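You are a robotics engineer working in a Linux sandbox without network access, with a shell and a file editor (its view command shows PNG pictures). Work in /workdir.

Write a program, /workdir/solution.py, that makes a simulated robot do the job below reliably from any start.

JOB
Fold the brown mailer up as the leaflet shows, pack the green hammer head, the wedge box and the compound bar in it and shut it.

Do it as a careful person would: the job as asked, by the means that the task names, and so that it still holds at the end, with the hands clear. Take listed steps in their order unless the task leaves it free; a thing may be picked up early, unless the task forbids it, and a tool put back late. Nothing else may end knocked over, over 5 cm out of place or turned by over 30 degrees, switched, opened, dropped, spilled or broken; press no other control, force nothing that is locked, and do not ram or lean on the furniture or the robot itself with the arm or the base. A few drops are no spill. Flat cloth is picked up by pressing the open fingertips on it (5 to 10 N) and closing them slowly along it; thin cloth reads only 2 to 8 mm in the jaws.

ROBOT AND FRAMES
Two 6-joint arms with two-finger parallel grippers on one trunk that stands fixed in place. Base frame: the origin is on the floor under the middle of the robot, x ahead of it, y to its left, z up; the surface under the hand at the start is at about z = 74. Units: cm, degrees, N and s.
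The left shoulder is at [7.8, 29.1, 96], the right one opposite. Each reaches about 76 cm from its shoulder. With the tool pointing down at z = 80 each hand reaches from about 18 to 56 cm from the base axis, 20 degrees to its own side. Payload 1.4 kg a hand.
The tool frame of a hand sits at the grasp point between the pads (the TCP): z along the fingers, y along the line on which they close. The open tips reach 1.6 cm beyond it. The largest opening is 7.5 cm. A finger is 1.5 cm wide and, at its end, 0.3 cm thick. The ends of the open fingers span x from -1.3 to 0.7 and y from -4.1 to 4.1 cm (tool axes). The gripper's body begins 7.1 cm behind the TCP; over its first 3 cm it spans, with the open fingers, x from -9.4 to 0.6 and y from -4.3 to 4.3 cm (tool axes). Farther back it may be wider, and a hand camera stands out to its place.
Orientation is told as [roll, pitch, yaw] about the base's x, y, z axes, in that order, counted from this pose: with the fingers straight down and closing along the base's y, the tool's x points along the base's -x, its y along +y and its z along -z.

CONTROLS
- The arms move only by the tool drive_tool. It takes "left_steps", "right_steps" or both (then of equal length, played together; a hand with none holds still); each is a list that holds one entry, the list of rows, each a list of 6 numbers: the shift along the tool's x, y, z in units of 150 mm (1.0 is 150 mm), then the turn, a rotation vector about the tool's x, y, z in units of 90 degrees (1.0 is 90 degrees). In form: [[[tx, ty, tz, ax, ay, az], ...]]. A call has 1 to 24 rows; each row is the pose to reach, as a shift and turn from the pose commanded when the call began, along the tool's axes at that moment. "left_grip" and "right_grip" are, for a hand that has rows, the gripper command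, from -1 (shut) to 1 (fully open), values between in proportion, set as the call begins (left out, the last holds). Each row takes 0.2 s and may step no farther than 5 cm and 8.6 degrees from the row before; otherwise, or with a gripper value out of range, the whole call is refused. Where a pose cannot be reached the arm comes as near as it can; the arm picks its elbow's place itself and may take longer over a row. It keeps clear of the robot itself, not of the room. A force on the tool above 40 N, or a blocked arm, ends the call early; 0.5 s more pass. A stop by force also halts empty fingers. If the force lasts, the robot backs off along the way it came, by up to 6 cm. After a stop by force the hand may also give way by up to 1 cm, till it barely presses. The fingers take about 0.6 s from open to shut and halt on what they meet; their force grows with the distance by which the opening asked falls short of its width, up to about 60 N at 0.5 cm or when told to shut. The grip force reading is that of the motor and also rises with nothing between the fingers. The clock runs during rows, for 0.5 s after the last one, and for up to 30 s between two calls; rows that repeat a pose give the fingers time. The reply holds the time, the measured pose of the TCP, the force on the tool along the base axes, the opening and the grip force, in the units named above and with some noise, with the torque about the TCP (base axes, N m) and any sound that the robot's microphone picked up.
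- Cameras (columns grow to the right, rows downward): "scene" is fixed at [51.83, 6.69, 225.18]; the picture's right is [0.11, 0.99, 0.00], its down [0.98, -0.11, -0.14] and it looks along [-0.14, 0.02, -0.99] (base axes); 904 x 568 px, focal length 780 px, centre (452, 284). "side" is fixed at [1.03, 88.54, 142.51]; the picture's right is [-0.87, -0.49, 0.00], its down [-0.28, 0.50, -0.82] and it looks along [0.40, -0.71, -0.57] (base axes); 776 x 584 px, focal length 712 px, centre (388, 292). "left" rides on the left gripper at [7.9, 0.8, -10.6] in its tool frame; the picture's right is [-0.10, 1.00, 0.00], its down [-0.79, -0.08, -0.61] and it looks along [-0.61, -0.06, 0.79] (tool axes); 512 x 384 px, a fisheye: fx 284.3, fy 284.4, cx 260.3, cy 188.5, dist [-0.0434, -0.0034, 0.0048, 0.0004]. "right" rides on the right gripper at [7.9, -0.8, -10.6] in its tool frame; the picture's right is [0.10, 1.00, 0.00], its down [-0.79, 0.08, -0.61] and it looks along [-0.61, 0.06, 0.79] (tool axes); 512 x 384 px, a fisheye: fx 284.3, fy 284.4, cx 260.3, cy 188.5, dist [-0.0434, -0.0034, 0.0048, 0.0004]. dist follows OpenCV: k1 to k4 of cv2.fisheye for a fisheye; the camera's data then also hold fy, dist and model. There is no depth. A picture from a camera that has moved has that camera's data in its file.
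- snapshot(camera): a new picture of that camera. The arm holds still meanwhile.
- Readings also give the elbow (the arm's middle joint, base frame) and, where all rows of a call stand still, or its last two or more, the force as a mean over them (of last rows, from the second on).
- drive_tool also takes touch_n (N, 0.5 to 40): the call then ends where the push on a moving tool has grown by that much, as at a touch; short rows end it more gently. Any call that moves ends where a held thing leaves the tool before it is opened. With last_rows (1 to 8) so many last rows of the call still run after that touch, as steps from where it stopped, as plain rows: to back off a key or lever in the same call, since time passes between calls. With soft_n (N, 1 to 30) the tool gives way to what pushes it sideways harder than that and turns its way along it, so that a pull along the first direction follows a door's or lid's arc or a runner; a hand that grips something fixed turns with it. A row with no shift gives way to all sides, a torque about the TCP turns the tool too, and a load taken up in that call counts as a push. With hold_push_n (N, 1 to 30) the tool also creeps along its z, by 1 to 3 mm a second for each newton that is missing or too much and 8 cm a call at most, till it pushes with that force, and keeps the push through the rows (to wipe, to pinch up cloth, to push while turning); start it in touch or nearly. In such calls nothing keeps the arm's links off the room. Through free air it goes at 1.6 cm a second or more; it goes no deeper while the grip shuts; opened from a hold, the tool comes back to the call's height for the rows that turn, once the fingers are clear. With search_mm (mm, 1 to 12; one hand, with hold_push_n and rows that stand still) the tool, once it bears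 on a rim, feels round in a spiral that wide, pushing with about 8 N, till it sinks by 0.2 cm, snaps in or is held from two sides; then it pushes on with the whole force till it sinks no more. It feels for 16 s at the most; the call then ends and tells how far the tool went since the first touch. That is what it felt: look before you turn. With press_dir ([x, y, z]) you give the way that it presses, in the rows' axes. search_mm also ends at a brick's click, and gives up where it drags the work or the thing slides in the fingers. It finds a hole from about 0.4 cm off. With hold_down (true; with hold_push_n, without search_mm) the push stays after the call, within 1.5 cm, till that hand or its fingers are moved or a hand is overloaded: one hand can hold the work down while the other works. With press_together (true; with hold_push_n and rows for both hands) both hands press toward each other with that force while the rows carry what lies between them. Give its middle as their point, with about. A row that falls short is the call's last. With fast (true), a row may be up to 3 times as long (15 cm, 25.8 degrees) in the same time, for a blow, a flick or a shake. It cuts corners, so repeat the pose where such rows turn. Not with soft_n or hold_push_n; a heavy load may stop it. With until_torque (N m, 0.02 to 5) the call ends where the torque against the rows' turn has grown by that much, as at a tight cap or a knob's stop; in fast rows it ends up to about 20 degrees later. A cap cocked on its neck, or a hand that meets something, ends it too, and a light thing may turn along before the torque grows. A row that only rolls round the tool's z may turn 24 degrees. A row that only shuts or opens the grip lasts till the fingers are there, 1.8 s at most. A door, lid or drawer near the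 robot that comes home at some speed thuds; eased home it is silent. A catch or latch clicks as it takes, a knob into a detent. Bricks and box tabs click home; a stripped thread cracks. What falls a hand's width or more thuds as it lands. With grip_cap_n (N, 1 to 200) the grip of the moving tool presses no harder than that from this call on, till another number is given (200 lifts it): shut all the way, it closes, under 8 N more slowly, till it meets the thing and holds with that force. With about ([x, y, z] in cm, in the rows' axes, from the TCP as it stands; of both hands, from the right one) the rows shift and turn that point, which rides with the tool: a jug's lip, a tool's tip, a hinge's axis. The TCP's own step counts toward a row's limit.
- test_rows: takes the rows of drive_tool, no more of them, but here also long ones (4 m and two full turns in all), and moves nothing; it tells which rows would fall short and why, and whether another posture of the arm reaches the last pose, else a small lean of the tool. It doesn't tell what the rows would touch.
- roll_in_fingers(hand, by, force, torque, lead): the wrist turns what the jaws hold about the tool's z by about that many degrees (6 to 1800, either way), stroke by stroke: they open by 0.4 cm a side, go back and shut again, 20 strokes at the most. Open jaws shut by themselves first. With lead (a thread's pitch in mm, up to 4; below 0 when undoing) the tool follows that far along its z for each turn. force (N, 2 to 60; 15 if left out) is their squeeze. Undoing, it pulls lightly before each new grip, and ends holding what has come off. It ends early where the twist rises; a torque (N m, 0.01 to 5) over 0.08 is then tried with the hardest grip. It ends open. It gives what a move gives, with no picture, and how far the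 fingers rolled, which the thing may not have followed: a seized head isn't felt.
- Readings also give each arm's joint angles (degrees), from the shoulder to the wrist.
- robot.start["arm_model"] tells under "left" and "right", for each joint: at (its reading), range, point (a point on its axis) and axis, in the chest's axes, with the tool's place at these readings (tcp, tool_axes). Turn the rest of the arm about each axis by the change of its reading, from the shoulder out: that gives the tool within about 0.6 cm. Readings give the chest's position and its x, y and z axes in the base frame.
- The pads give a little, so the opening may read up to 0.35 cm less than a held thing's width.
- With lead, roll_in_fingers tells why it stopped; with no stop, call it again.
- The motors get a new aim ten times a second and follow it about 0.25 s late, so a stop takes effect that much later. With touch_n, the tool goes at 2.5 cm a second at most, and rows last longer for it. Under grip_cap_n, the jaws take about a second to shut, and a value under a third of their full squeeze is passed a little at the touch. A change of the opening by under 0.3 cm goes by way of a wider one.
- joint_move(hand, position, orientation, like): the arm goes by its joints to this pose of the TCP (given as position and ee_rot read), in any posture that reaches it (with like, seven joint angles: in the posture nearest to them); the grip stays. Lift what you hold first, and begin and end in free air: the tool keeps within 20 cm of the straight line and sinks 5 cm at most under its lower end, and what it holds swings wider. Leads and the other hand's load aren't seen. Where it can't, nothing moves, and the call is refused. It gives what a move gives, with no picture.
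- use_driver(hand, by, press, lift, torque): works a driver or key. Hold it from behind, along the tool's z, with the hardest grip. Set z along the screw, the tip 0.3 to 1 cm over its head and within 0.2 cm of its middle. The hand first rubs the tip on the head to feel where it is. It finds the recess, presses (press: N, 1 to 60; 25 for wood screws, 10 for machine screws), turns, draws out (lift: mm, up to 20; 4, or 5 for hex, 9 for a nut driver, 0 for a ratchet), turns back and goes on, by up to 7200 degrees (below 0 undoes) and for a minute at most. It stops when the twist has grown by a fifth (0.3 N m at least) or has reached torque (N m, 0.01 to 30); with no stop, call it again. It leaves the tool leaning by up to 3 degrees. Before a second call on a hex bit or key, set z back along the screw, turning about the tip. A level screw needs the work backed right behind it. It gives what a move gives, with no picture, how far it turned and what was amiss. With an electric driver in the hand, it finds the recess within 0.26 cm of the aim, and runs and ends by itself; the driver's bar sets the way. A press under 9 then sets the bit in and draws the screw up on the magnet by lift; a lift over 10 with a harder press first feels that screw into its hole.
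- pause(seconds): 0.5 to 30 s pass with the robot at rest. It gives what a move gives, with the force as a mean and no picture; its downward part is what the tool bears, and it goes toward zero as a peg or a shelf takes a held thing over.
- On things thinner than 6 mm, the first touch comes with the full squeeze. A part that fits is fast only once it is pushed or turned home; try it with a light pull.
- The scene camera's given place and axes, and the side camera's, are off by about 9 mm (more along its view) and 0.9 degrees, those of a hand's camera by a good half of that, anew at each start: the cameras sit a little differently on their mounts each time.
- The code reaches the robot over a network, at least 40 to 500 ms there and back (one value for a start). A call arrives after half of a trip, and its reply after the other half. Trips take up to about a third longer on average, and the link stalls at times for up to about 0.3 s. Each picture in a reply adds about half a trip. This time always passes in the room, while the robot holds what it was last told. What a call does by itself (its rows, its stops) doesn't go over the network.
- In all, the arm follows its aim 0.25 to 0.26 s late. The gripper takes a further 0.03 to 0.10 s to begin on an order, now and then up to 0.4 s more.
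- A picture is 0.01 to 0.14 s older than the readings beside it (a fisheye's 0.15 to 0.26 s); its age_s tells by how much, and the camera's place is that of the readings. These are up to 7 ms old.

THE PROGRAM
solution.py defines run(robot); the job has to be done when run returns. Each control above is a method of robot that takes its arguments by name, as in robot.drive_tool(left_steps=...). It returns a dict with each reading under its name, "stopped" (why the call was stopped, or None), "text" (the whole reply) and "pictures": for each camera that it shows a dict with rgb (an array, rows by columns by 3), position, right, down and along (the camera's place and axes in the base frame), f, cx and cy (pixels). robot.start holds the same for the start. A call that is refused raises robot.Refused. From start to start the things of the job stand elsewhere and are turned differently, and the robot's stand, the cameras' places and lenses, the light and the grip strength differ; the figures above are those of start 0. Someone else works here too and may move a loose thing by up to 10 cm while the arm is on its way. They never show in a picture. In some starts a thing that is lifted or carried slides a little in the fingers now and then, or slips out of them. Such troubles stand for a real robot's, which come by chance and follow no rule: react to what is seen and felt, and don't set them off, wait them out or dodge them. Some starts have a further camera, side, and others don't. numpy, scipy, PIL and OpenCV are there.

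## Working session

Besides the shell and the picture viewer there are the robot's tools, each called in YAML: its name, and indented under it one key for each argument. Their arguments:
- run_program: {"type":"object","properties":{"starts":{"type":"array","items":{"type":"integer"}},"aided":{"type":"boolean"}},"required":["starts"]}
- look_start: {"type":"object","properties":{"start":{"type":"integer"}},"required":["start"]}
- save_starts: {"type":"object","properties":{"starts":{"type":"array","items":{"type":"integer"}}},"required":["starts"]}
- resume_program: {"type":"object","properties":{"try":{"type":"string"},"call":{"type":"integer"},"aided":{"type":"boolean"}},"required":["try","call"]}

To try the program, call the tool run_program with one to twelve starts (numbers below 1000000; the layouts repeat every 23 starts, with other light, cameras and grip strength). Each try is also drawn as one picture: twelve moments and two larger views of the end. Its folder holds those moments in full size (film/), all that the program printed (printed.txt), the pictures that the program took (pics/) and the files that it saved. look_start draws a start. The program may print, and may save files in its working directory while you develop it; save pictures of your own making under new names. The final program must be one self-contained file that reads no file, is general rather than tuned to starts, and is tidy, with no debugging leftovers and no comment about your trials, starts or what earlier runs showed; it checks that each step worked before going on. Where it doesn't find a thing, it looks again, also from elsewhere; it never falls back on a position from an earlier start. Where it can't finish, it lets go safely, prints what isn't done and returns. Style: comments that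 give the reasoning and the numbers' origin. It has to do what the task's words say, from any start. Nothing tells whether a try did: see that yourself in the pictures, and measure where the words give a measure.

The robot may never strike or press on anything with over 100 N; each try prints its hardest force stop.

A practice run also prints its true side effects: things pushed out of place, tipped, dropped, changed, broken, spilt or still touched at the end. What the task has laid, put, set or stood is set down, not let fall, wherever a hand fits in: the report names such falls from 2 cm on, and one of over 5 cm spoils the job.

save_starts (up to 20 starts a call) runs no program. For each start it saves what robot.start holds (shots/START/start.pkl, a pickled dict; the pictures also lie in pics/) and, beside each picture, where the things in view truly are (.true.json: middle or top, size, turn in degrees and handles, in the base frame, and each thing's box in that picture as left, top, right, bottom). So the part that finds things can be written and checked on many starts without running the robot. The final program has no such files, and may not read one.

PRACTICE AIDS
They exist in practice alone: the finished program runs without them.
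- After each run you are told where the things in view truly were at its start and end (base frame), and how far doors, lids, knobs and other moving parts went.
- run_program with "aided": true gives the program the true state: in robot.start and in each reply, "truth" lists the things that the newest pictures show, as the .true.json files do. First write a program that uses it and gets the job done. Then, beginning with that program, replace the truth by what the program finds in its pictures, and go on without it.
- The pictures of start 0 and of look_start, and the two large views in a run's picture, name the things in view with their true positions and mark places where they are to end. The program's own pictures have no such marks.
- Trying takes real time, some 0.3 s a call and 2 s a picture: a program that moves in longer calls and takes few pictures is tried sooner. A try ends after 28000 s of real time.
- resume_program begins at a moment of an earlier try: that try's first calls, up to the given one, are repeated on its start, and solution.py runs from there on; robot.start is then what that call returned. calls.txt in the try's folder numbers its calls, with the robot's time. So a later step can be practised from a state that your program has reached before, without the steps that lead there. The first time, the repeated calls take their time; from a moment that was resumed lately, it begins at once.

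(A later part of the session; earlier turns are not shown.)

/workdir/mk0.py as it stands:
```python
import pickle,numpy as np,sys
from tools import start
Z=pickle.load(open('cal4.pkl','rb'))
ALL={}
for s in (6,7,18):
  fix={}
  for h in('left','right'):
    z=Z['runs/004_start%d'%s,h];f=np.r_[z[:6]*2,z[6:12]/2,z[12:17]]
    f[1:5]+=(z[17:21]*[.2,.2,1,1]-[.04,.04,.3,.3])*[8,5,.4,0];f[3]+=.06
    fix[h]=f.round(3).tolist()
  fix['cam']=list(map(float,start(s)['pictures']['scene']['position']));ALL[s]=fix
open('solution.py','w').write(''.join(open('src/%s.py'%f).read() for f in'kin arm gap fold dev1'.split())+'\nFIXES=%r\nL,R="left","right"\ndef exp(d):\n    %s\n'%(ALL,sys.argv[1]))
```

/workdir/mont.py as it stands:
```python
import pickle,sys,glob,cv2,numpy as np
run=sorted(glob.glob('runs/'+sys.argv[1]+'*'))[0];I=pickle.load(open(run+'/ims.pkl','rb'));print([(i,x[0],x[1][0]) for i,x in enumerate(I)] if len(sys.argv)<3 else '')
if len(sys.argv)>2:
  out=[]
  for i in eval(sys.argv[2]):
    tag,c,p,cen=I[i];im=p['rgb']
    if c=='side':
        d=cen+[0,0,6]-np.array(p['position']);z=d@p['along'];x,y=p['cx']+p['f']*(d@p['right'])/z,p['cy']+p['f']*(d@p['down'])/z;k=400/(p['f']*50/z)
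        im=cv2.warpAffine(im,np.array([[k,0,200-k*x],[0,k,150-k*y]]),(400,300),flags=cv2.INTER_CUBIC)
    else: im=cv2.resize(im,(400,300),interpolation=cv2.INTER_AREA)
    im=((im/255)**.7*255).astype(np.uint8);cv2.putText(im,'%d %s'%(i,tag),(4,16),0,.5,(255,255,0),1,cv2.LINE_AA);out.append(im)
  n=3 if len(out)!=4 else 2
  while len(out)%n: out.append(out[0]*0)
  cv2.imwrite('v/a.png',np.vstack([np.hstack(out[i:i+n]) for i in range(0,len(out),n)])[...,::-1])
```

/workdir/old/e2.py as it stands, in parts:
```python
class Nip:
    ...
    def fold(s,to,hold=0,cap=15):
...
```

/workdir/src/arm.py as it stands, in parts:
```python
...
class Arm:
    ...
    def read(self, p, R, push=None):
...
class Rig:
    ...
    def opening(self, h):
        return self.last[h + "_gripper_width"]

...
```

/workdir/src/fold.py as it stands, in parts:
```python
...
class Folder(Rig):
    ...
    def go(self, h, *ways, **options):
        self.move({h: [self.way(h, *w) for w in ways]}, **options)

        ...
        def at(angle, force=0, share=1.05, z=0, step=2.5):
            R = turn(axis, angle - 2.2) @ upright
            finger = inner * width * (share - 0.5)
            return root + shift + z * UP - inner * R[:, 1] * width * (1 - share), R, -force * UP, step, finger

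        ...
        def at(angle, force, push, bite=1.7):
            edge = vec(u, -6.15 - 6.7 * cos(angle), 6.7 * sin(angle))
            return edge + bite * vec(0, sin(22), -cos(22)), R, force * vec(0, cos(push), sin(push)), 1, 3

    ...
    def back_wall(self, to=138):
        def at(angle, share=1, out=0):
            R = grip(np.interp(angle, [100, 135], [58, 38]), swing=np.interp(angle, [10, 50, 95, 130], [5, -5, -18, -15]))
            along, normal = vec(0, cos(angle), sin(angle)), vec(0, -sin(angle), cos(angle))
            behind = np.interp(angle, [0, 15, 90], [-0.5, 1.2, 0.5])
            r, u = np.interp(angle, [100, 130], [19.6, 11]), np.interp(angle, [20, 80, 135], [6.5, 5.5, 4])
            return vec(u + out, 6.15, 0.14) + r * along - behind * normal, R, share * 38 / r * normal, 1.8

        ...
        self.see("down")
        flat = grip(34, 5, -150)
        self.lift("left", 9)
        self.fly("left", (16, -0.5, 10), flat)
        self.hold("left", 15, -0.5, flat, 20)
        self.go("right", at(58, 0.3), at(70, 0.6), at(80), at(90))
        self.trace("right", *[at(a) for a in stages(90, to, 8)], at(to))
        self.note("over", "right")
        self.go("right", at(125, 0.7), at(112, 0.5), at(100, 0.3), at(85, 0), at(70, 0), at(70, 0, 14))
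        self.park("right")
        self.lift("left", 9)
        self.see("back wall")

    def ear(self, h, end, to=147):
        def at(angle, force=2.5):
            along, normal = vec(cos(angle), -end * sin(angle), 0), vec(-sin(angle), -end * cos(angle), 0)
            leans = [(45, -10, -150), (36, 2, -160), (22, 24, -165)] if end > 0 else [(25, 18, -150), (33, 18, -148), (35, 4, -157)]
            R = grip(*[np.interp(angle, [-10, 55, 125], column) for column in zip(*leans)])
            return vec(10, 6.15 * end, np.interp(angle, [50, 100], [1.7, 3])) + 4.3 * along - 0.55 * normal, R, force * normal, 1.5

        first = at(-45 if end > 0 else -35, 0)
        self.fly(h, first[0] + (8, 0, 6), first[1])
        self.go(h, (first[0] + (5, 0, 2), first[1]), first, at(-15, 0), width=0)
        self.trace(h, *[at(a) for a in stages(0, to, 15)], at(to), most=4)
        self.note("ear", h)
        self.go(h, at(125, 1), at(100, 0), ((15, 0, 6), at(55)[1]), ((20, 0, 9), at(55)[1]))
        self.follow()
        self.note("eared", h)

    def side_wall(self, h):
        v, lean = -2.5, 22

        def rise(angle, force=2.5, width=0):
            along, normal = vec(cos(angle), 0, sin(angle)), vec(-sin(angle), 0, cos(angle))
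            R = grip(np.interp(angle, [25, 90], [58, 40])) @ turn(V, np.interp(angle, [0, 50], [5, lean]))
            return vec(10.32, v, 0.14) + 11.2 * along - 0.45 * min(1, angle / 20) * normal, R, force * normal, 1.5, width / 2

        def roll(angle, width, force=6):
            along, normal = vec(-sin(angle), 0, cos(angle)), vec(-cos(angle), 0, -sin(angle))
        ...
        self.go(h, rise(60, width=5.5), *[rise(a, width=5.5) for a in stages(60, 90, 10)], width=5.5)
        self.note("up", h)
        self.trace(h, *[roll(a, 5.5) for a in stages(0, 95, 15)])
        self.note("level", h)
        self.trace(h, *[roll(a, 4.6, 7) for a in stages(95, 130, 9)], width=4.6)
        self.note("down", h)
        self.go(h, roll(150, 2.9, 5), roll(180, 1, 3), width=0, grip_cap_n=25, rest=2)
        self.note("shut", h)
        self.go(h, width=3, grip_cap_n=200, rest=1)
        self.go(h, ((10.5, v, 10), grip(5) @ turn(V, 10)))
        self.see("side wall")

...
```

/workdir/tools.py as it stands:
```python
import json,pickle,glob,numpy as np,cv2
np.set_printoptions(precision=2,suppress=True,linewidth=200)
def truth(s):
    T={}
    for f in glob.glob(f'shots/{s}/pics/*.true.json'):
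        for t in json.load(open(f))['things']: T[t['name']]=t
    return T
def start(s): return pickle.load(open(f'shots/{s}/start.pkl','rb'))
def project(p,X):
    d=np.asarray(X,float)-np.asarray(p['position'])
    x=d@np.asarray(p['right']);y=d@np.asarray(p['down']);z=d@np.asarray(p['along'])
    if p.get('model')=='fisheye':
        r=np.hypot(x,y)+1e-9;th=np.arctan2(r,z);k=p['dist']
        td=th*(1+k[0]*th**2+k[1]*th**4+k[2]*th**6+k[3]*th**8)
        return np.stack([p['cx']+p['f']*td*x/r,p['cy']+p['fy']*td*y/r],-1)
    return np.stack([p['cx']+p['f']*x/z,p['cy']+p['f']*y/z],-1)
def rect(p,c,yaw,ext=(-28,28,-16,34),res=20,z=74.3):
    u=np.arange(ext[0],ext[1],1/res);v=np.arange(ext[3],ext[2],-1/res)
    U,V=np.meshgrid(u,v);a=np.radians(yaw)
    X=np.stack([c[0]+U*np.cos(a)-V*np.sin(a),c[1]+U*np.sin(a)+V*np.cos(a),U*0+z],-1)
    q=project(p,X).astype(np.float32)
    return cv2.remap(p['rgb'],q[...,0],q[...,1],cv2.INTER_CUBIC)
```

run_program:
  starts: [18]
  aided: true

```text
start 18: the program ran to its end; ended at 208 s after 167 calls; force stops 0; side effects: post box front is still touched; post box right inner is still touched; post wedges is still touched; picture: runs/027_start18/film.png
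truly, at the start (base frame, cm): brown mailer middle [37.3, -3.6, 74.1], turned -98.0 degrees; green hammer head middle [37.7, 41.1, 75.1], turned 177.0 degrees; brown mailer inside top [37.7, -3.7, 74.3], turned -98.0 degrees; wedge box middle [49.4, -35.2, 74.9], turned -61.0 degrees; compound bar middle [31.2, -35.1, 74.9], turned -4.0 degrees; brown mailer left front ear middle [29.7, 10.3, 74.1], turned to -0.0 degrees (shut 90.0, open 0.0); brown mailer left outer wall middle [39.1, 10.0, 74.1], turned to 0.0 degrees (shut 90.0, open 0.0); brown mailer left wall top middle [39.6, 13.6, 74.1], turned to 0.0 degrees (shut 90.0, open 0.0); brown mailer front wall middle [27.9, -2.3, 74.1], turned to 0.0 degrees (shut 90.0, open 0.0); brown mailer left inner wall middle [40.1, 17.2, 74.1], turned to 0.0 degrees (shut 90.0, open 0.0); brown mailer left back ear middle [48.3, 7.8, 74.1], turned to 0.0 degrees (shut 90.0, open 0.0); brown mailer back wall middle [46.7, -4.9, 74.1], turned to -0.0 degrees (shut 90.0, open 0.0); brown mailer right front ear middle [26.3, -15.0, 74.1], turned to -0.0 degrees (shut 90.0, open 0.0); brown mailer right outer wall middle [35.4, -17.2, 74.1], turned to 0.0 degrees (shut 90.0, open 0.0); brown mailer left lid wing middle [57.6, 5.4, 74.1], turned to 0.0 degrees (shut 90.0, open 0.0); brown mailer lid middle [56.0, -6.2, 74.1], turned to -0.0 degrees (shut 90.0, open 0.0)
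truly, at the end (base frame, cm): brown mailer middle [41.7, -0.1, 74.2], turned -89.0 degrees; green hammer head middle [37.7, 41.1, 75.1], turned 177.0 degrees; brown mailer inside top [42.1, -0.1, 74.3], turned -89.0 degrees; wedge box middle [49.5, -32.5, 74.9], turned -61.0 degrees; compound bar middle [31.2, -35.1, 74.9], turned -4.0 degrees; brown mailer right inner wall middle [42.0, -21.1, 75.5], turned to 3.3 degrees (shut 90.0, open 0.0); brown mailer front wall middle [35.5, -0.2, 77.5], turned to 87.8 degrees (shut 90.0, open 0.0); brown mailer left front ear middle [35.3, 12.5, 77.4], turned to 0.0 degrees (shut 90.0, open 0.0); brown mailer right wall top middle [42.0, -17.5, 74.8], turned to 3.5 degrees (shut 90.0, open 0.0); brown mailer left outer wall middle [41.6, 13.6, 74.2], turned to 0.7 degrees (shut 90.0, open 0.0); brown mailer right outer wall middle [41.9, -13.8, 74.4], turned to 4.9 degrees (shut 90.0, open 0.0); brown mailer left wall top middle [41.5, 17.2, 74.2], turned to 0.7 degrees (shut 90.0, open 0.0); brown mailer right front ear middle [38.3, -10.5, 77.5], turned to 82.6 degrees (shut 90.0, open 0.0); brown mailer back wall middle [49.3, 0.0, 77.2], turned to 65.5 degrees (shut 90.0, open 0.0); brown mailer left back ear middle [49.1, 12.7, 77.1], turned to -1.0 degrees (shut 90.0, open 0.0); brown mailer right back ear middle [46.9, -10.8, 78.2], turned to 75.4 degrees (shut 90.0, open 0.0)
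truly, parts that move: brown mailer left front ear turns from 90 (shut) to 0 (open) degrees: -0 at the start, -0 to -0 on the way, 0 at the end; brown mailer left outer wall turns from 90 (shut) to 0 (open) degrees: 0 at the start, -0.1 to 2 on the way, 0.7 at the end; brown mailer left wall top turns from 90 (shut) to 0 (open) degrees: 0 at the start, 0 to 0.8 on the way, 0.7 at the end; brown mailer front wall turns from 90 (shut) to 0 (open) degrees: 0 at the start, 0 to 130.6 on the way, 87.8 at the end; brown mailer left inner wall turns from 90 (shut) to 0 (open) degrees: 0 at the start, 0 to 0.5 on the way, 0.4 at the end; brown mailer left back ear turns from 90 (shut) to 0 (open) degrees: 0 at the start, -8.5 to 0.9 on the way, -1 at the end; brown mailer back wall turns from 90 (shut) to 0 (open) degrees: -0 at the start, -0.1 to 140.3 on the way, 65.5 at the end; brown mailer right front ear turns from 90 (shut) to 0 (open) degrees: -0 at the start, -0 to 149.8 on the way, 82.6 at the end
  nip lag [0.2 0.4 0.2] ff [  0.   0. -18.] F [ -2.6   2.8 -18.5] w 6.33 t15 (37.2 -3.6 -98 0) fw=33
  nip lag [-0.1  0.3  0.2] ff [  0.   0. -18.] F [ -0.2   3.  -16.6] w 6.27 t28 (37.1 -3.6 -98 0) fw=44
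FRONT NIP t33 (37.1 -3.6 -98 0) fw=17
  down lag [ 0.1  1.5 -0.1] ff [-0.   3.  -1.5] F [ -4.4   9.5 -18. ] w 6.06 t43 (37.1 -3.6 -98 0) 
  hooked lag [ 0.  -1.1 -0.6] ff [0.  6.7 2.2] F [-0.5  4.6  3.8] w 6.02 t46 (37.4 -3.6 -97 0) fw=69
  up lag [-0.3 -0.9 -0.4] ff [-0.7  6.  -1.1] F [1.  2.8 0.6] w 6.01 t50 (37.7 -3.9 -95 0) fw=103
FRONT UP t59 (37.7 -3.8 -95 0) fw=55
  over lag [ 0.1 -0.2 -0.4] ff [ 0.  0. -4.] F [-2.4  3.4 -6. ] w 0.22 t71 (37.2 -3.9 -94 0) fw=131
FRONT WALL t74 (37.4 -3.9 -94 0) fw=86
CARRIED t76 (37.2 -3.4 -109 0) fw=84
  under lag [-0.5 -0.3 -0.2] ff [0. 0. 0.] F [-0.6 -5.   2.5] w 0.0 t83 (37.4 -3.1 -108 5) low=2
LEFT t87 (37.4 -3.1 -108 1) bw=2 fw=68 l=2
  hooked lag [-0.7 -0.3  0.9] ff [ 0.  -1.1  1.6] F [-1.1  0.7  2.2] w 0.0 t97 (37.5 -2.9 -106 0) bw=27 l=11 low=0
  up lag [-0.2  0.1  0.5] ff [-0.  -1.9  0.3] F [-1.1  2.7  0.5] w 0.0 t101 (37.6 -2.8 -106 0) bw=79 l=9
DOWN t104 (37.6 -2.8 -106 0) bw=48 l=3
  over lag [ 0.  -0.4 -0.1] ff [-0.6 -1.5 -2.9] F [-2.8 -1.8 -3.9] w 0.0 t126 (37.1 -2.6 -107 0) bw=140 l=12 lbe=-8
BACK WALL t136 (37.1 -2.6 -107 0) bw=75 l=1 lbe=-1
CARRIED t147 (41.8 -0.6 -91 0) bw=71 fw=84
END t151 (41.9 -0.6 -91 0) fw=68
HELD t159 (42.2 -0.7 -90 0) bw=69 fw=86
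  ear lag [-0.2 -0.5 -0.3] ff [-0.7  1.1 -0.5] F [-1.2  4.7 -1.7] w 0.0 t175 (42.1 -0.7 -91 0) bw=65 rbe=138
  eared lag [0.  0.  0.3] ff [0. 0. 0.] F [ 0.6 -0.2  0.2] w 0.0 t179 (42.1 -0.7 -91 0) rbe=76
  ear lag [-0.1  0.4  0.4] ff [-0.3 -1.2  0.7] F [-0.3 -1.9  0.6] w 0.0 t195 (42.2 -0.7 -90 0) rfe=150
  eared lag [0.  0.1 0.3] ff [0. 0. 0.] F [0.2 0.5 1.7] w 0.0 t199 (42.2 -0.7 -90 0) rfe=83
  under lag [-0.3 -0.2  0. ] ff [0. 0. 0.] F [-1.8 -1.6 -1.5] w 0.0 t205 (41.9 -0.5 -90 4) fw=82 low=2
FAIL ValueError('LIMIT right [ 39.9 -20.5  82.1] [ -1.  65.  63.  88.  43. -26.]') [('side', 525), ('side_wall', 505), ('go', 280), ('move', 189), ('between', 179), ('read', 130)]
FAIL t207 (41.7 -0.1 -89 0) fw=88 riw=3 row=5 rwt=4
```

```bash
cd /workdir && python3 mont.py 027 && python3 mont.py 027 "[15,17,20,23,25,29,30,33,34,35,37,38]"; tail -50 runs/027_start18/calls.txt | cut -c1-60 | grep -v snapshot | tail -12
```

```text
[(0, 'nip', 's'), (1, 'nip', 'r'), (2, 'nip', 's'), (3, 'nip', 'r'), (4, 'front nip', 's'), (5, 'down', 's'), (6, 'down', 'r'), (7, 'hooked', 's'), (8, 'hooked', 'r'), (9, 'up', 's'), (10, 'up', 'r'), (11, 'front up', 's'), (12, 'over', 's'), (13, 'over', 'l'), (14, 'front wall', 's'), (15, 'carried', 's'), (16, 'under', 's'), (17, 'under', 'r'), (18, 'left', 's'), (19, 'hooked', 's'), (20, 'hooked', 'r'), (21, 'up', 's'), (22, 'up', 'r'), (23, 'down', 's'), (24, 'over', 's'), (25, 'over', 'r'), (26, 'back wall', 's'), (27, 'carried', 's'), (28, 'end', 's'), (29, 'held', 's'), (30, 'ear', 's'), (31, 'ear', 'r'), (32, 'eared', 's'), (33, 'eared', 'r'), (34, 'ear', 's'), (35, 'ear', 'r'), (36, 'eared', 's'), (37, 'eared', 'r'), (38, 'under', 's'), (39, 'under', 'r'), (40, 'fail', 's')]

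148 188.9 s drive_tool
149 189.9 s drive_tool
150 190.9 s drive_tool
151 191.9 s drive_tool
152 192.9 s drive_tool
153 193.9 s drive_tool
154 194.9 s drive_tool
157 198.6 s drive_tool
160 201.0 s joint_move
161 202.4 s drive_tool
162 205.0 s drive_tool
165 207.1 s drive_tool
```

View /workdir/v/a.png

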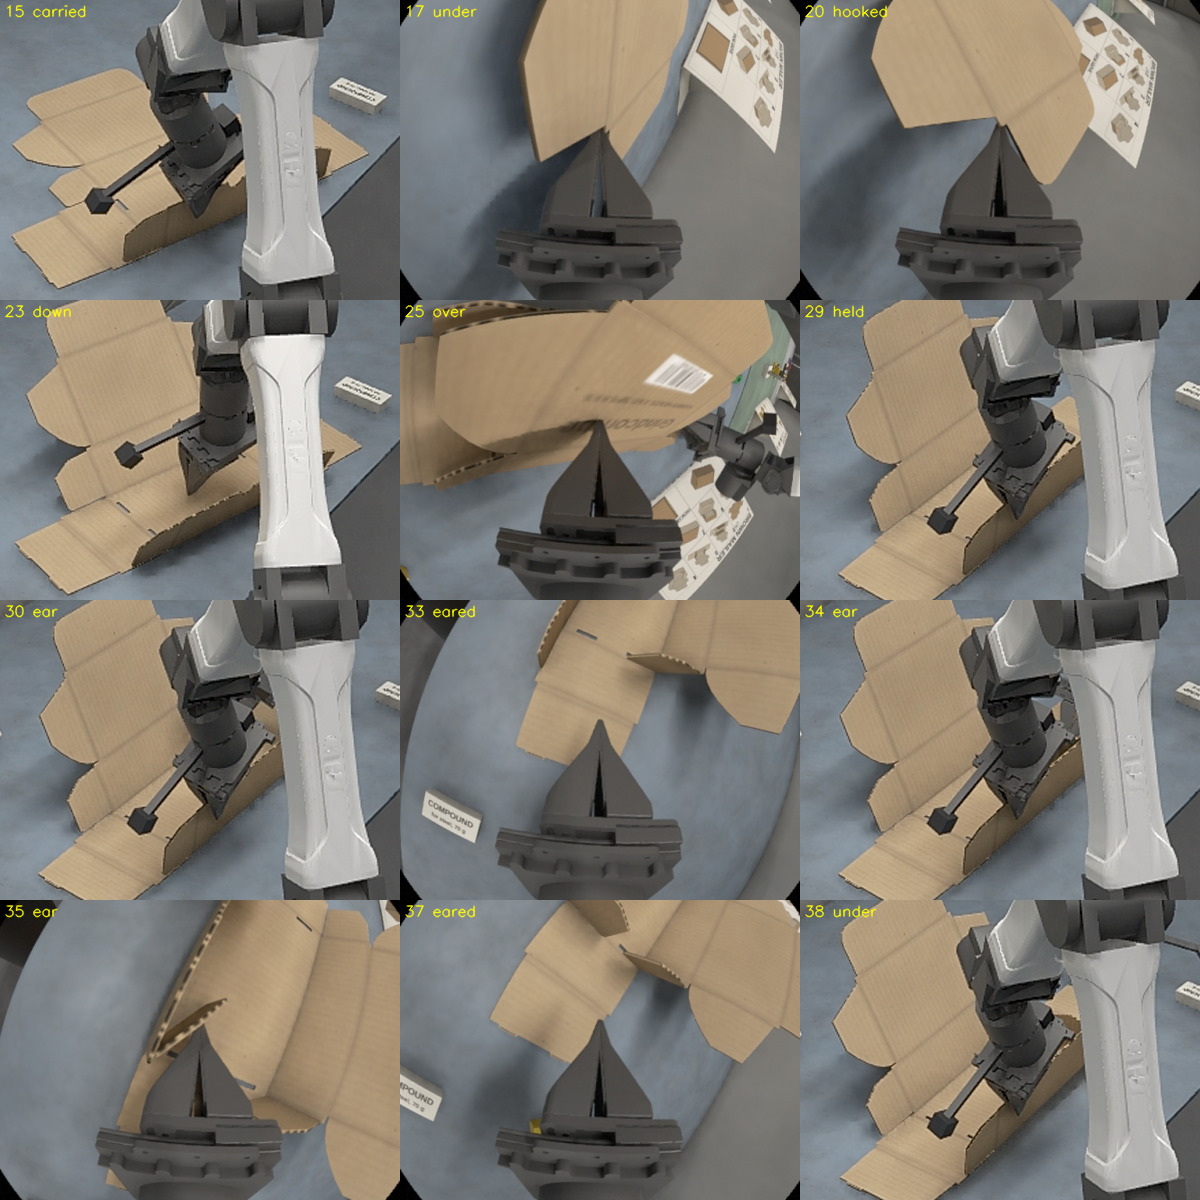

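```bash
cd /workdir && sed -i 's/v, lean = -2.5, 22/v, lean = -1.0, -25/; s/grip(5) @ turn(V, 10)/grip(5) @ turn(V, lean)/; s/\[0, 50\], \[5, lean\]/[0, 50], [-8, lean]/' src/fold.py && python3 mk0.py "d.park(L);d.park(R);d.take_front(L,78);d.see('held');d.attach(L);d.side_wall(R)" && python3 dry.py c=42,0 yaw=-90 fr=.7 M=.018 set=fw:72,bw:88,rbe:78,rfe:83 save=s2 | cut -c1-250
```

```text
HELD t9 (41.9 -0 -90 0) bw=88 fw=87 rbe=78 rfe=83
        L f0:fw=80/76 | 
  under lag [-0.1 -0.   0.1] ff [0. 0. 0.] F [-1.7 -1.7  0.8] w -0.09 t14 (42 0 -90 7) bw=84 fw=79 low=2
        L f0:fw=83/58 | 
  hooked lag [-0.3 -0.9 -0.6] ff [-1.8  0.   1.8] F [-3.6 -2.6  0.8] w -0.09 t18 (41.1 1.1 -89 0) bw=85 fw=89 low=0 rbe=80 riw=5 row=41 rwt=6
        L f0:fw=82/63 R f0:riw=2/2 R f1:riw=4/0 | 
  up lag [-0.  -0.6 -0.2] ff [-2.5  0.   0. ] F [-2.5 -0.9  1.2] w 5.49 t20 (41 1 -90 1) bw=83 rbe=89 rfe=89 row=87
        L f0:fw=71/61 R f0:riw=2/2 | 
  level lag [-0.1 -0.1 -0.1] ff [-0.5 -3.  -5.9] F [-1.4 -2.3 -5.6] w 5.51 t24 (40.9 1 -90 0) riw=11 row=90 rwt=85
        L f0:fw=71/61 R f0:riw=6/6 rbe:row=3/1 rbe:rwt=32/32 rfe:row=4/0 | 
  down lag [ 0.2 -0.1 -0.1] ff [-0.4 -0.3 -7.2] F [-1.   0.3 -6.5] w 4.61 t27 (40.9 0.9 -90 0) riw=38 rwt=89
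        L f0:fw=70/60 R f0:riw=7/5 R f0:row=9/0 rbe:row=18/14 rbe:rwt=51/45 rfe:row=6/4 | 
CLICK right
  shut lag [-0.1 -0.1 -0.5] ff [-0. -0. -3.] F [-2.   1.7 -5.9] w 0.91 t28 (40.9 0.9 -90 0) bw=85 rbe=90 riw=89 rwt=91
        L f0:fw=68/60 R f0:riw=28/28 R f0:row=29/27 R f1:riw=5/0 rbe:riw=8/0 rbe:row=14/0 rbe:rwt=45/3 rfe:riw=9/0 rfe:row=2/0 | 
SIDE WALL t30 (40.9 0.9 -90 0) riw=87 rwt=89
        L f0:fw=70/65 R f0:riw=32/0 R f0:row=32/0 rbe:riw=1/1 rbe:row=1/0 rbe:rwt=3/0 rfe:riw=3/2 rfe:row=1/0 | 
real 8 s
```

View /workdir/v/a.png

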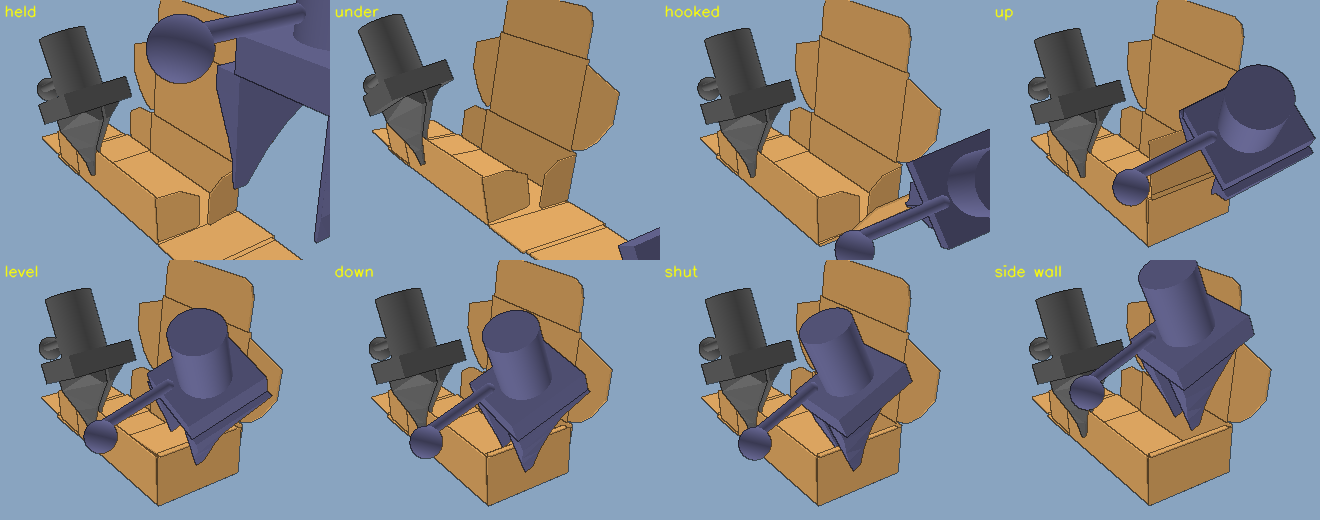

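```bash
cd /workdir && python3 mk0.py "d.jump(L,d.pinch(87,h=L));d.see('held');d.attach(L);d.side_wall(R);d.park(R);d.leave_front(L);d.park(L);d.see('end')"
```

```text
(no output)
```

resume_program:
  try: "027_start18"
  call: 157
  aided: true

```text
start 18: the program ran to its end; ended at 248 s after 46 calls; force stops 0; side effects: none; picture: runs/028_start18/film.png
truly, at the start (base frame, cm): brown mailer middle [37.3, -3.6, 74.1], turned -98.0 degrees; green hammer head middle [37.7, 41.1, 75.1], turned 177.0 degrees; brown mailer inside top [37.7, -3.7, 74.3], turned -98.0 degrees; wedge box middle [49.4, -35.2, 74.9], turned -61.0 degrees; compound bar middle [31.2, -35.1, 74.9], turned -4.0 degrees; brown mailer left front ear middle [29.7, 10.3, 74.1], turned to -0.0 degrees (shut 90.0, open 0.0); brown mailer left outer wall middle [39.1, 10.0, 74.1], turned to 0.0 degrees (shut 90.0, open 0.0); brown mailer left wall top middle [39.6, 13.6, 74.1], turned to 0.0 degrees (shut 90.0, open 0.0); brown mailer front wall middle [27.9, -2.3, 74.1], turned to 0.0 degrees (shut 90.0, open 0.0); brown mailer left inner wall middle [40.1, 17.2, 74.1], turned to 0.0 degrees (shut 90.0, open 0.0); brown mailer left back ear middle [48.3, 7.8, 74.1], turned to 0.0 degrees (shut 90.0, open 0.0); brown mailer back wall middle [46.7, -4.9, 74.1], turned to -0.0 degrees (shut 90.0, open 0.0); brown mailer right front ear middle [26.3, -15.0, 74.1], turned to -0.0 degrees (shut 90.0, open 0.0); brown mailer right outer wall middle [35.4, -17.2, 74.1], turned to 0.0 degrees (shut 90.0, open 0.0); brown mailer left lid wing middle [57.6, 5.4, 74.1], turned to 0.0 degrees (shut 90.0, open 0.0); brown mailer lid middle [56.0, -6.2, 74.1], turned to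 -0.0 degrees (shut 90.0, open 0.0)
truly, at the end (base frame, cm): brown mailer middle [44.7, -5.4, 74.1], turned -93.0 degrees; green hammer head middle [37.7, 41.1, 75.1], turned 177.0 degrees; brown mailer inside top [45.1, -5.4, 74.3], turned -93.0 degrees; wedge box middle [49.4, -35.2, 74.9], turned -61.0 degrees; compound bar middle [31.2, -35.1, 74.9], turned -4.0 degrees; brown mailer right inner wall middle [44.1, -18.2, 82.3], turned to 63.9 degrees (shut 90.0, open 0.0); brown mailer right wall top middle [44.0, -20.2, 79.5], turned to 17.7 degrees (shut 90.0, open 0.0); brown mailer right front ear middle [39.3, -15.5, 78.2], turned to 82.6 degrees (shut 90.0, open 0.0); brown mailer right outer wall middle [44.1, -17.9, 76.7], turned to 49.2 degrees (shut 90.0, open 0.0); brown mailer right back ear middle [49.3, -16.3, 78.2], turned to 75.3 degrees (shut 90.0, open 0.0); brown mailer right lid wing middle [55.9, -17.7, 85.6], turned to 0.0 degrees (shut 90.0, open 0.0); brown mailer front wall middle [37.3, -5.0, 77.2], turned to 67.4 degrees (shut 90.0, open 0.0); brown mailer lid middle [56.5, -6.0, 85.5], turned to -0.7 degrees (shut 90.0, open 0.0); brown mailer back wall middle [52.3, -5.8, 77.2], turned to 63.9 degrees (shut 90.0, open 0.0); brown mailer tuck flap middle [60.5, -6.2, 93.5], turned to 0.0 degrees (shut 90.0, open 0.0); brown mailer left front ear middle [38.0, 7.7, 77.1], turned to 0.3 degrees (shut 90.0, open 0.0)
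truly, parts that move: brown mailer left front ear turns from 90 (shut) to 0 (open) degrees: -0 at the start, -0 to 0.3 on the way, 0.3 at the end; brown mailer left outer wall turns from 90 (shut) to 0 (open) degrees: 0 at the start, -0.1 to 2.2 on the way, 0.3 at the end; brown mailer left wall top turns from 90 (shut) to 0 (open) degrees: 0 at the start, 0 to 1.9 on the way, 1 at the end; brown mailer front wall turns from 90 (shut) to 0 (open) degrees: 0 at the start, 0 to 130.6 on the way, 67.4 at the end; brown mailer left inner wall turns from 90 (shut) to 0 (open) degrees: 0 at the start, 0 to 1.6 on the way, 1.6 at the end; brown mailer left back ear turns from 90 (shut) to 0 (open) degrees: 0 at the start, -8.5 to 0.9 on the way, -0.7 at the end; brown mailer back wall turns from 90 (shut) to 0 (open) degrees: -0 at the start, -0.1 to 140.3 on the way, 63.9 at the end; brown mailer right front ear turns from 90 (shut) to 0 (open) degrees: -0 at the start, -0 to 149.8 on the way, 82.6 at the end
HELD t201 (42.3 -0.8 -90 1) bw=65 fw=85 rbe=76 rfe=83
  under lag [-0.1  0.   0.3] ff [0. 0. 0.] F [-3.4 -3.1  2.2] w 0.01 t207 (42.2 -0.8 -90 4) fw=82 low=2
  hooked lag [ 0.1 -0.2 -0.6] ff [-1.8 -0.   1.8] F [-2.6 -4.4  3.1] w 0.01 t212 (41.7 0.1 -89 0) fw=88 riw=8 row=41 rwt=8
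  up lag [ 0.5  0.2 -0.1] ff [-2.5  0.   0. ] F [-1.1 -3.5  2.2] w 5.49 t215 (41.7 0.1 -89 0) rbe=88 rfe=89 riw=6 row=88 rwt=7
  level lag [-0.6  0.4  0.2] ff [ 1.5  1.7 -5.4] F [-2.7  5.1 -7.9] w 5.51 t223 (41.8 0.1 -89 0) rbe=94 riw=79 row=90 rwt=29
  down lag [ 0.7  0.2 -0.6] ff [ 0.5  0.9 -7.4] F [ -3.    3.2 -11.5] w 4.82 t230 (41.8 0.1 -89 0) rbe=90 riw=105 rwt=13
  shut lag [ 1.7  0.1 -2. ] ff [-0. -0. -3.] F [ -2.7   5.5 -14. ] w 4.65 t232 (41.8 0.1 -89 0) 
SIDE WALL t240 (41.8 -2.4 -91 7) bw=67 fw=92 lwt=2 riw=108 rwt=11
   >> stopped (right hand): the held thing left the tool; the commanded pose is now the measured one
END t248 (44.7 -5.4 -93 0) bw=64 fw=67 rbe=75 rfe=83 riw=64 row=49 rwt=18
```

```bash
cd /workdir && python3 - <<'E'
s=open('src/fold.py').read()
s=s.replace('np.interp(angle, [100, 135], [58, 38])','np.interp(angle, [100, 135, 155], [58, 38, 28])')
s=s.replace('np.interp(angle, [100, 130], [19.6, 11])','np.interp(angle, [100, 128, 145], [20.2, 11, 7.6])')
s=s.replace('share * 38 / r * normal','share * np.interp(angle, [133, 160], [38, 66]) / r * normal')
s=s.replace('to=138','to=160').replace('at(125, 0.7), at(112, 0.5), at(100, 0.3), at(85, 0), at(70, 0), at(70, 0, 14))','at(145, 0.6), at(128, 0.5), at(112, 0.3), at(100, 0.1), at(82, 0), at(82, 0, 14))')
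s=s.replace("self.go(h, width=3, grip_cap_n=200, rest=1)","self.go(h, width=self.opening(h) + 2, grip_cap_n=200, rest=1)")
s=s.replace("first = at(-45 if end > 0 else -35, 0)","first = at(-65 if end > 0 else -35, 0)").replace("first, at(-15, 0), width=0)","first, at(-35, 0), at(-15, 0), width=0)")
open('src/fold.py','w').write(s)
E
python3 mk0.py "d.park(L);d.park(R);d.take_front(L,76,force=0)
    d.back_wall();d.park(L);d.take_front(L,76,force=0);d.carry(L,(42,0),-90);d.leave_front(L);d.see('end');d.side(R);d.side(L)" && python3 dry.py c=37,-3 yaw=-110 fr=.7 M=.018 set=fw:75 save=s1 sl=4:20 | cut -c1-220 | tail -n +11; grep -v snapshot runs/027_start18/calls.txt | awk '$2>72 && $2<112' | tr '\n' ';'
```

```text
  over lag [-0.2  0.8 -1.2] ff [ -2.2  -1.2 -12.3] F [ -5.6  -1.3 -18.7] w -0.09 t47 (36.8 -2.2 -110 0) bw=149 l=9 lbe=-5 rbe=-5
        L f0:floor=18/0 L f0:low=21/21 R f0:lid=18/17 R f0:tf=3/0 R f1:tf=1/0 floor:lbe=105/105 floor:rbe=105/104 fw:llw=1/0 fw:rlw=1/0 lbe:low=29/29 lfe:low=2/0 rbe:row=25/25 | 
BACK WALL t56 (36.8 -2.2 -110 0) bw=86 l=-0 lbe=-0 rbe=-0
        L f0:low=23/0 R f0:lid=18/0 floor:lbe=105/0 floor:rbe=105/0 fw:llw=1/0 fw:rlw=1/0 lbe:low=29/0 rbe:row=25/0 | 
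CARRIED t64 (42.2 -0.4 -90 0) bw=84 fw=84
        L f0:fw=81/28 | 
END t67 (42.3 -0.4 -90 0) bw=86 fw=78
        L f0:fw=75/0 | 
HELD t72 (42.1 -0.5 -90 0) fw=87
        L f0:fw=129/65 | 
  ear lag [-0.  -0.1 -0.1] ff [-2.2  1.2 -0.8] F [-2.7  2.3 -0.9] w -0.09 t85 (41.9 -0.2 -89 0) bw=79 rbe=140
        L f0:fw=103/66 R cam:rlw=2/0 R f0:rbe=3/2 R f1:rbe=1/0 | limr=4.7
  eared lag [-0.   0.   0.1] ff [0. 0. 0.] F [0.4 0.8 0.5] w -0.09 t87 (41.8 -0.2 -90 0) bw=86 rbe=83
        L f0:fw=84/62 R f0:rbe=2/0 | 
  ear lag [ 0.1 -0.2 -0.1] ff [-1.6 -1.3 -0.5] F [-1.8 -2.8 -0.4] w -0.09 t99 (41.7 0.3 -91 0) rfe=144
        L f0:fw=97/20 R f0:rfe=4/2 | 
  eared lag [-0.   0.   0.1] ff [0. 0. 0.] F [0.6 0.5 0.7] w -0.09 t102 (41.6 0.3 -91 0) rfe=85
        L f0:fw=72/62 R f0:rfe=2/0 | 
  under lag [-0.1 -0.   0.1] ff [0. 0. 0.] F [-1.7 -1.6  0.8] w -0.09 t107 (41.5 0.5 -90 10) bw=81 fw=76 low=2
        L f0:fw=101/59 | 
  hooked lag [-0.2 -0.9 -0.5] ff [-1.8 -0.   1.8] F [-3.6 -2.5  0.9] w -0.09 t110 (40.1 1.7 -90 0) bw=86 fw=90 riw=5 row=41 rwt=6
        L f0:fw=101/62 R f0:riw=3/2 R f1:riw=5/0 | 
  up lag [ 0.  -0.6 -0.3] ff [-2.5 -0.   0. ] F [-2.6 -1.   1. ] w 5.49 t112 (40 1.7 -90 0) bw=84 rbe=89 rfe=89 row=86
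        L f0:fw=74/63 R f0:riw=2/2 | 
  level lag [-0.1 -0.   0. ] ff [-0.  -3.  -6.1] F [-0.9 -2.4 -5.4] w 5.51 t117 (39.9 1.6 -91 0) riw=11 row=90 rwt=87
        L f0:fw=74/60 R f0:riw=5/5 rbe:row=2/1 rbe:rwt=25/25 rfe:row=5/0 | 
  down lag [ 0.2 -0.  -0. ] ff [-0.3 -0.3 -7. ] F [-1.1  0.5 -6.4] w 4.61 t120 (39.9 1.6 -91 0) riw=40 rwt=89
        L f0:fw=70/60 R f0:riw=7/5 R f0:row=8/0 rbe:row=14/11 rbe:rwt=67/30 rfe:row=5/3 | 
CLICK right
  shut lag [-0.  -0.  -0.5] ff [-0.  0. -3.] F [-1.9  1.7 -6. ] w 0.91 t121 (39.9 1.6 -91 0) rbe=90 riw=88 rwt=92
        L f0:fw=70/64 R f0:riw=55/21 R f0:row=42/23 rbe:riw=14/0 rbe:row=10/0 rbe:rwt=29/4 rfe:riw=16/0 rfe:row=1/0 | 
SIDE WALL t123 (39.9 1.6 -90 0) riw=86 rwt=90
        L f0:fw=70/60 R f0:riw=34/0 R f0:row=32/0 rbe:riw=1/1 rbe:row=1/1 rbe:rwt=4/0 rfe:riw=2/2 | 
HELD t134 (39.9 1.6 -90 0) fw=87 low=-0
        L f0:fw=79/0 R f0:fw=76/60 rbe:riw=2/1 rbe:row=1/0 rbe:rwt=1/0 rfe:riw=3/1 rfe:row=1/0 rfe:rwt=4/0 | 
  ear lag [ 0.1  0.  -0.1] ff [-1.2  2.3  0.1] F [-1.6  3.1  0.3] w -0.09 t146 (40 1.5 -91 0) lbe=143
        L cam:llw=2/0 L f0:lbe=3/2 L f1:lbe=1/0 R f0:fw=104/71 rbe:riw=2/2 rbe:row=1/0 rbe:rwt=2/2 rfe:riw=3/1 rfe:row=1/0 | 
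  eared lag [0.  0.  0.1] ff [0. 0. 0.] F [0.5 0.7 0.6] w -0.09 t149 (40 1.5 -91 0) lbe=85
        L f0:lbe=2/0 R f0:fw=81/26 rbe:riw=2/1 rbe:row=1/1 rbe:rwt=2/2 rfe:riw=3/1 rfe:row=1/0 | 
  ear lag [ 0.  -0.1 -0. ] ff [-2.3 -0.9  0. ] F [-2.5 -2.7  0.6] w -0.09 t160 (40.2 1.4 -91 0) lfe=147
        L f0:lfe=3/2 R f0:fw=88/60 rbe:riw=1/1 rbe:row=1/1 rbe:rwt=2/1 rfe:riw=4/1 rfe:row=1/0 | 
  eared lag [0.  0.1 0.1] ff [0. 0. 0.] F [0.7 0.5 0.7] w -0.09 t163 (40.2 1.4 -91 0) lfe=89
        L f0:lfe=2/0 R f0:fw=66/60 rbe:riw=1/1 rbe:row=1/1 rbe:rwt=1/1 rfe:riw=1/1 | 
  under lag [-0.1  0.   0.1] ff [0. 0. 0.] F [-1.8 -1.6  0.8] w -0.09 t168 (39.7 1 -91 4) fw=85
        R f0:fw=84/68 rbe:riw=2/2 rbe:row=1/0 rbe:rwt=1/0 rfe:riw=4/1 rfe:row=1/0 rfe:rwt=6/4 | 
  hooked lag [-0.3 -1.  -0.5] ff [-1.8  0.   1.8] F [-3.6 -2.8  1.1] w -0.09 t171 (39.4 0.2 -92 0) fw=89 liw=5 low=42 lwt=6
        L f0:liw=2/2 L f1:liw=5/0 R f0:fw=89/29 rbe:riw=2/1 rbe:row=1/0 rbe:rwt=2/0 rfe:riw=5/1 rfe:row=1/0 rfe:rwt=5/0 | 
  up lag [-0.1 -0.6 -0.2] ff [-2.5  0.   0. ] F [-2.6 -1.1  1.4] w 5.49 t173 (39.4 0.2 -92 0) lbe=89 low=88
        L f0:liw=2/2 R f0:fw=82/65 rbe:riw=1/1 rfe:riw=3/2 rfe:row=1/0 | 
  level lag [-0.2 -0.2 -0. ] ff [-1.1 -2.1 -5.6] F [-2.  -1.7 -4.9] w 5.5 t178 (39.3 0.2 -92 0) liw=10 low=90 lwt=87
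        L f0:liw=5/5 R f0:fw=78/28 lbe:low=3/2 lbe:lwt=4/4 lfe:low=3/0 rbe:riw=1/1 rbe:row=1/1 rbe:rwt=5/5 rfe:riw=2/1 | 
  down lag [ 0.3 -0.1 -0.1] ff [-0.7 -0.5 -7.3] F [-1.1 -0.1 -6.5] w 4.61 t181 (39.3 0.2 -92 0) liw=30 lwt=95
        L f0:liw=6/5 L f0:low=6/0 R f0:fw=76/63 lbe:low=8/7 lbe:lwt=18/17 lfe:low=3/2 rbe:riw=2/1 rbe:row=1/0 rbe:rwt=5/1 rfe:riw=4/2 rfe:row=1/0 | 
CLICK left
  shut lag [-0.2 -0.2 -0.5] ff [-0. -0. -3.] F [-2.3  1.7 -6.4] w 0.91 t182 (39.3 0.3 -93 0) bw=86 liw=85
        L f0:liw=27/21 L f0:low=30/27 R f0:fw=80/75 floor:liw=3/2 lbe:liw=9/0 lbe:low=6/0 lbe:lwt=16/3 lfe:liw=11/0 lfe:low=1/0 rbe:riw=1/1 rbe:rwt=1/0 rfe:riw=2/2 | 
SIDE WALL t184 (39.3 0.3 -93 0) liw=83
        L f0:liw=27/0 L f0:low=30/0 R f0:fw=70/60 floor:liw=2/0 lbe:liw=1/1 lbe:lwt=3/0 lfe:liw=2/2 rbe:riw=1/1 rfe:riw=2/2 | 
real 49 s
55 73.7 s drive_tool;58 75.8 s drive_tool;61 78.4 s joint_move;62 79.5 s drive_tool;63 82.7 s drive_tool;66 84.5 s drive_tool;67 87.1 s drive_tool;70 89.3 s joint_move;71 90.5 s drive_tool;72 92.5 s drive_tool;73 94.8 s drive_tool;74 97.2 s drive_tool;77 100.8 s drive_tool;80 104.3 s drive_tool;83 107.4 s drive_tool;84 109.1 s joint_move;85 110.9 s drive_tool;
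```

```bash
cd /workdir && python3 mk0.py "d.jump(L,d.pinch(85,h=L));d.park(R)
    d.back_wall();d.park(L);d.take_front(L,76,force=0);d.carry(L,(41,1),-90);d.leave_front(L);d.see('end');d.side(R);d.side(L);d.see('tray')"
```

```text
(no output)
```

resume_program:
  try: "027_start18"
  call: 58
  aided: true

```text
start 18: the program ran to its end; ended at 332 s after 226 calls; force stops 0; side effects: none; picture: runs/029_start18/film.png
truly, at the start (base frame, cm): brown mailer middle [37.3, -3.6, 74.1], turned -98.0 degrees; green hammer head middle [37.7, 41.1, 75.1], turned 177.0 degrees; brown mailer inside top [37.7, -3.7, 74.3], turned -98.0 degrees; wedge box middle [49.4, -35.2, 74.9], turned -61.0 degrees; compound bar middle [31.2, -35.1, 74.9], turned -4.0 degrees; brown mailer left front ear middle [29.7, 10.3, 74.1], turned to -0.0 degrees (shut 90.0, open 0.0); brown mailer left outer wall middle [39.1, 10.0, 74.1], turned to 0.0 degrees (shut 90.0, open 0.0); brown mailer left wall top middle [39.6, 13.6, 74.1], turned to 0.0 degrees (shut 90.0, open 0.0); brown mailer front wall middle [27.9, -2.3, 74.1], turned to 0.0 degrees (shut 90.0, open 0.0); brown mailer left inner wall middle [40.1, 17.2, 74.1], turned to 0.0 degrees (shut 90.0, open 0.0); brown mailer left back ear middle [48.3, 7.8, 74.1], turned to 0.0 degrees (shut 90.0, open 0.0); brown mailer back wall middle [46.7, -4.9, 74.1], turned to -0.0 degrees (shut 90.0, open 0.0); brown mailer right front ear middle [26.3, -15.0, 74.1], turned to -0.0 degrees (shut 90.0, open 0.0); brown mailer right outer wall middle [35.4, -17.2, 74.1], turned to 0.0 degrees (shut 90.0, open 0.0); brown mailer left lid wing middle [57.6, 5.4, 74.1], turned to 0.0 degrees (shut 90.0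, open 0.0); brown mailer lid middle [56.0, -6.2, 74.1], turned to -0.0 degrees (shut 90.0, open 0.0)
truly, at the end (base frame, cm): brown mailer middle [41.1, 0.1, 74.1], turned -91.0 degrees; green hammer head middle [37.7, 41.1, 75.1], turned 177.0 degrees; brown mailer inside top [41.5, 0.0, 74.3], turned -91.0 degrees; wedge box middle [49.4, -35.2, 74.9], turned -61.0 degrees; compound bar middle [31.2, -35.1, 74.9], turned -4.0 degrees; brown mailer right inner wall middle [41.0, -14.3, 82.1], turned to 50.0 degrees (shut 90.0, open 0.0); brown mailer right wall top middle [41.0, -15.5, 78.8], turned to 23.7 degrees (shut 90.0, open 0.0); brown mailer left inner wall middle [41.3, 12.9, 82.2], turned to 55.9 degrees (shut 90.0, open 0.0); brown mailer left wall top middle [41.3, 15.1, 79.4], turned to 28.7 degrees (shut 90.0, open 0.0); brown mailer right front ear middle [36.3, -10.1, 78.1], turned to 84.5 degrees (shut 90.0, open 0.0); brown mailer left front ear middle [36.5, 10.3, 78.1], turned to 85.3 degrees (shut 90.0, open 0.0); brown mailer right outer wall middle [41.0, -12.8, 76.3], turned to 40.4 degrees (shut 90.0, open 0.0); brown mailer right lid wing middle [49.4, -11.7, 86.7], turned to -0.0 degrees (shut 90.0, open 0.0); brown mailer left outer wall middle [41.3, 12.7, 76.6], turned to 46.9 degrees (shut 90.0, open 0.0); brown mailer left lid wing middle [49.6, 11.7, 86.7], turned to -0.0 degrees (shut 90.0, open 0.0); brown mailer right back ear middle [45.4, -10.7, 78.0], turned to 75.9 degrees (shut 90.0, open 0.0)
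truly, parts that move: brown mailer left front ear turns from 90 (shut) to 0 (open) degrees: -0 at the start, -0 to 154.5 on the way, 85.3 at the end; brown mailer left outer wall turns from 90 (shut) to 0 (open) degrees: 0 at the start, -0.1 to 90.4 on the way, 46.9 at the end; brown mailer left wall top turns from 90 (shut) to 0 (open) degrees: 0 at the start, 0 to 60.9 on the way, 28.7 at the end; brown mailer front wall turns from 90 (shut) to 0 (open) degrees: 0 at the start, 0 to 130.6 on the way, 68.9 at the end; brown mailer left inner wall turns from 90 (shut) to 0 (open) degrees: 0 at the start, 0 to 107.7 on the way, 55.9 at the end; brown mailer left back ear turns from 90 (shut) to 0 (open) degrees: 0 at the start, -25.3 to 140.6 on the way, 77 at the end; brown mailer back wall turns from 90 (shut) to 0 (open) degrees: -0 at the start, -0.1 to 147.6 on the way, 75.1 at the end; brown mailer right front ear turns from 90 (shut) to 0 (open) degrees: -0 at the start, -0 to 153.4 on the way, 84.5 at the end
w=53 l=12 lbe=-10
CARRIED t150 (41.4 0.3 -91 0) bw=80 fw=84
END t154 (41.6 0.1 -91 0) fw=68
HELD t162 (41.9 0 -91 0) bw=78 fw=86
  ear lag [-0.1 -0.5 -0.4] ff [-0.7  0.9 -0.5] F [-1.3 -0.5 -1.2] w 0.0 t179 (41.9 0 -91 0) bw=73 rbe=139
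  eared lag [0.1 0.  0.2] ff [0. 0. 0.] F [ 0.2 -5.   2.1] w 0.0 t183 (41.9 0 -91 0) rbe=76
  ear lag [-0.   0.4  0.4] ff [-0.6 -1.   0.1] F [-0.9 -0.9  1.2] w 0.0 t199 (41.9 0 -91 0) rfe=153
  eared lag [-0.2  0.1  0.4] ff [0. 0. 0.] F [ 1.  -0.1  1.6] w 0.0 t203 (41.9 0 -91 0) rfe=85
  under lag [-0.1  0.1  0.2] ff [0. 0. 0.] F [-1.2 -1.1  2.6] w 0.0 t209 (41.5 0.4 -91 4) fw=83 low=2
  hooked lag [ 0.3 -0.2 -0.5] ff [-1.8 -0.   1.8] F [-3.2 -5.4  3.4] w 0.0 t214 (41.6 0.8 -90 0) fw=88 low=1 riw=7 row=41 rwt=8
  up lag [ 0.4  0.2 -0.1] ff [-2.5  0.   0. ] F [-1.4 -0.2  0.5] w 5.51 t217 (41.6 0.7 -90 0) rbe=88 rfe=89 row=86 rwt=7
  level lag [-0.7  0.2  0.4] ff [ 1.4  0.8 -5.1] F [-1.3  2.7 -4.3] w 5.49 t225 (41.6 0.7 -90 0) rbe=95 riw=69 row=90 rwt=44
  down lag [ 0.2  0.4 -0.1] ff [ 1.4 -0.  -4.2] F [ 0.5  2.4 -5.7] w 4.62 t230 (41.6 0.7 -90 0) bw=74 rbe=89 riw=92 row=88 rwt=37
  shut lag [ 1.4  0.3 -1. ] ff [-0.  0. -3.] F [-0.9  2.3 -8.2] w 3.76 t232 (41.6 0.7 -90 0) riw=108 rwt=30
SIDE WALL t236 (41.6 0.7 -90 0) rbe=76 rfe=85 riw=58 row=50
HELD t250 (41.7 0.7 -90 0) riw=50 row=40 rwt=24
  ear lag [-0.1 -0.5 -0.5] ff [-1.8  1.9 -1.9] F [-0.1 -2.2  0.7] w 0.0 t267 (41.6 0.7 -90 0) bw=72 lbe=141
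  eared lag [0.2 0.  0.4] ff [0. 0. 0.] F [-1.5 -3.1  2.2] w 0.0 t271 (41.6 0.7 -90 0) lbe=77
  ear lag [0.  0.4 0.2] ff [ 0.1 -1.2  0.7] F [-1.4 -2.3  1.9] w 0.0 t287 (41.7 0.7 -90 0) lfe=154
  eared lag [-0.1  0.2  0.3] ff [0. 0. 0.] F [ 1.1  3.5 -0.4] w 0.0 t290 (41.7 0.7 -90 0) lfe=85
  under lag [-0.1  0.1  0.2] ff [0. 0. 0.] F [-1.1 -0.3  1.7] w 0.0 t297 (41.4 0.5 -90 4) fw=82
  hooked lag [ 0.3 -0.2 -0.4] ff [-1.8 -0.   1.8] F [-3.  -1.7 -0.1] w 0.0 t302 (41.1 0 -91 0) fw=88 liw=7 low=43 lwt=8
  up lag [0.4 0.2 0. ] ff [-2.5  0.   0. ] F [-2.4  0.2  1.1] w 5.5 t305 (41.1 0 -91 0) lbe=89 lfe=89 low=87
  level lag [-0.6  0.3  0.4] ff [ 0.8  1.5 -5.4] F [-0.3  1.5 -4.4] w 5.53 t312 (41.1 0 -91 0) lbe=95 liw=58 low=90 lwt=48
  down lag [0.3 0.3 0. ] ff [ 1.1  0.7 -5.3] F [ 0.7  0.1 -4.7] w 4.63 t318 (41.1 0 -91 0) lbe=90 liw=91 lwt=37
  shut lag [ 1.2  0.3 -0.9] ff [-0. -0. -3.] F [-2.7  6.8 -9.5] w 3.75 t320 (41.1 0 -91 0) liw=108 lwt=29
SIDE WALL t324 (41.1 0 -91 0) lbe=77 lfe=86 liw=57 low=51
TRAY t331 (41.1 0.1 -91 0) low=47
```

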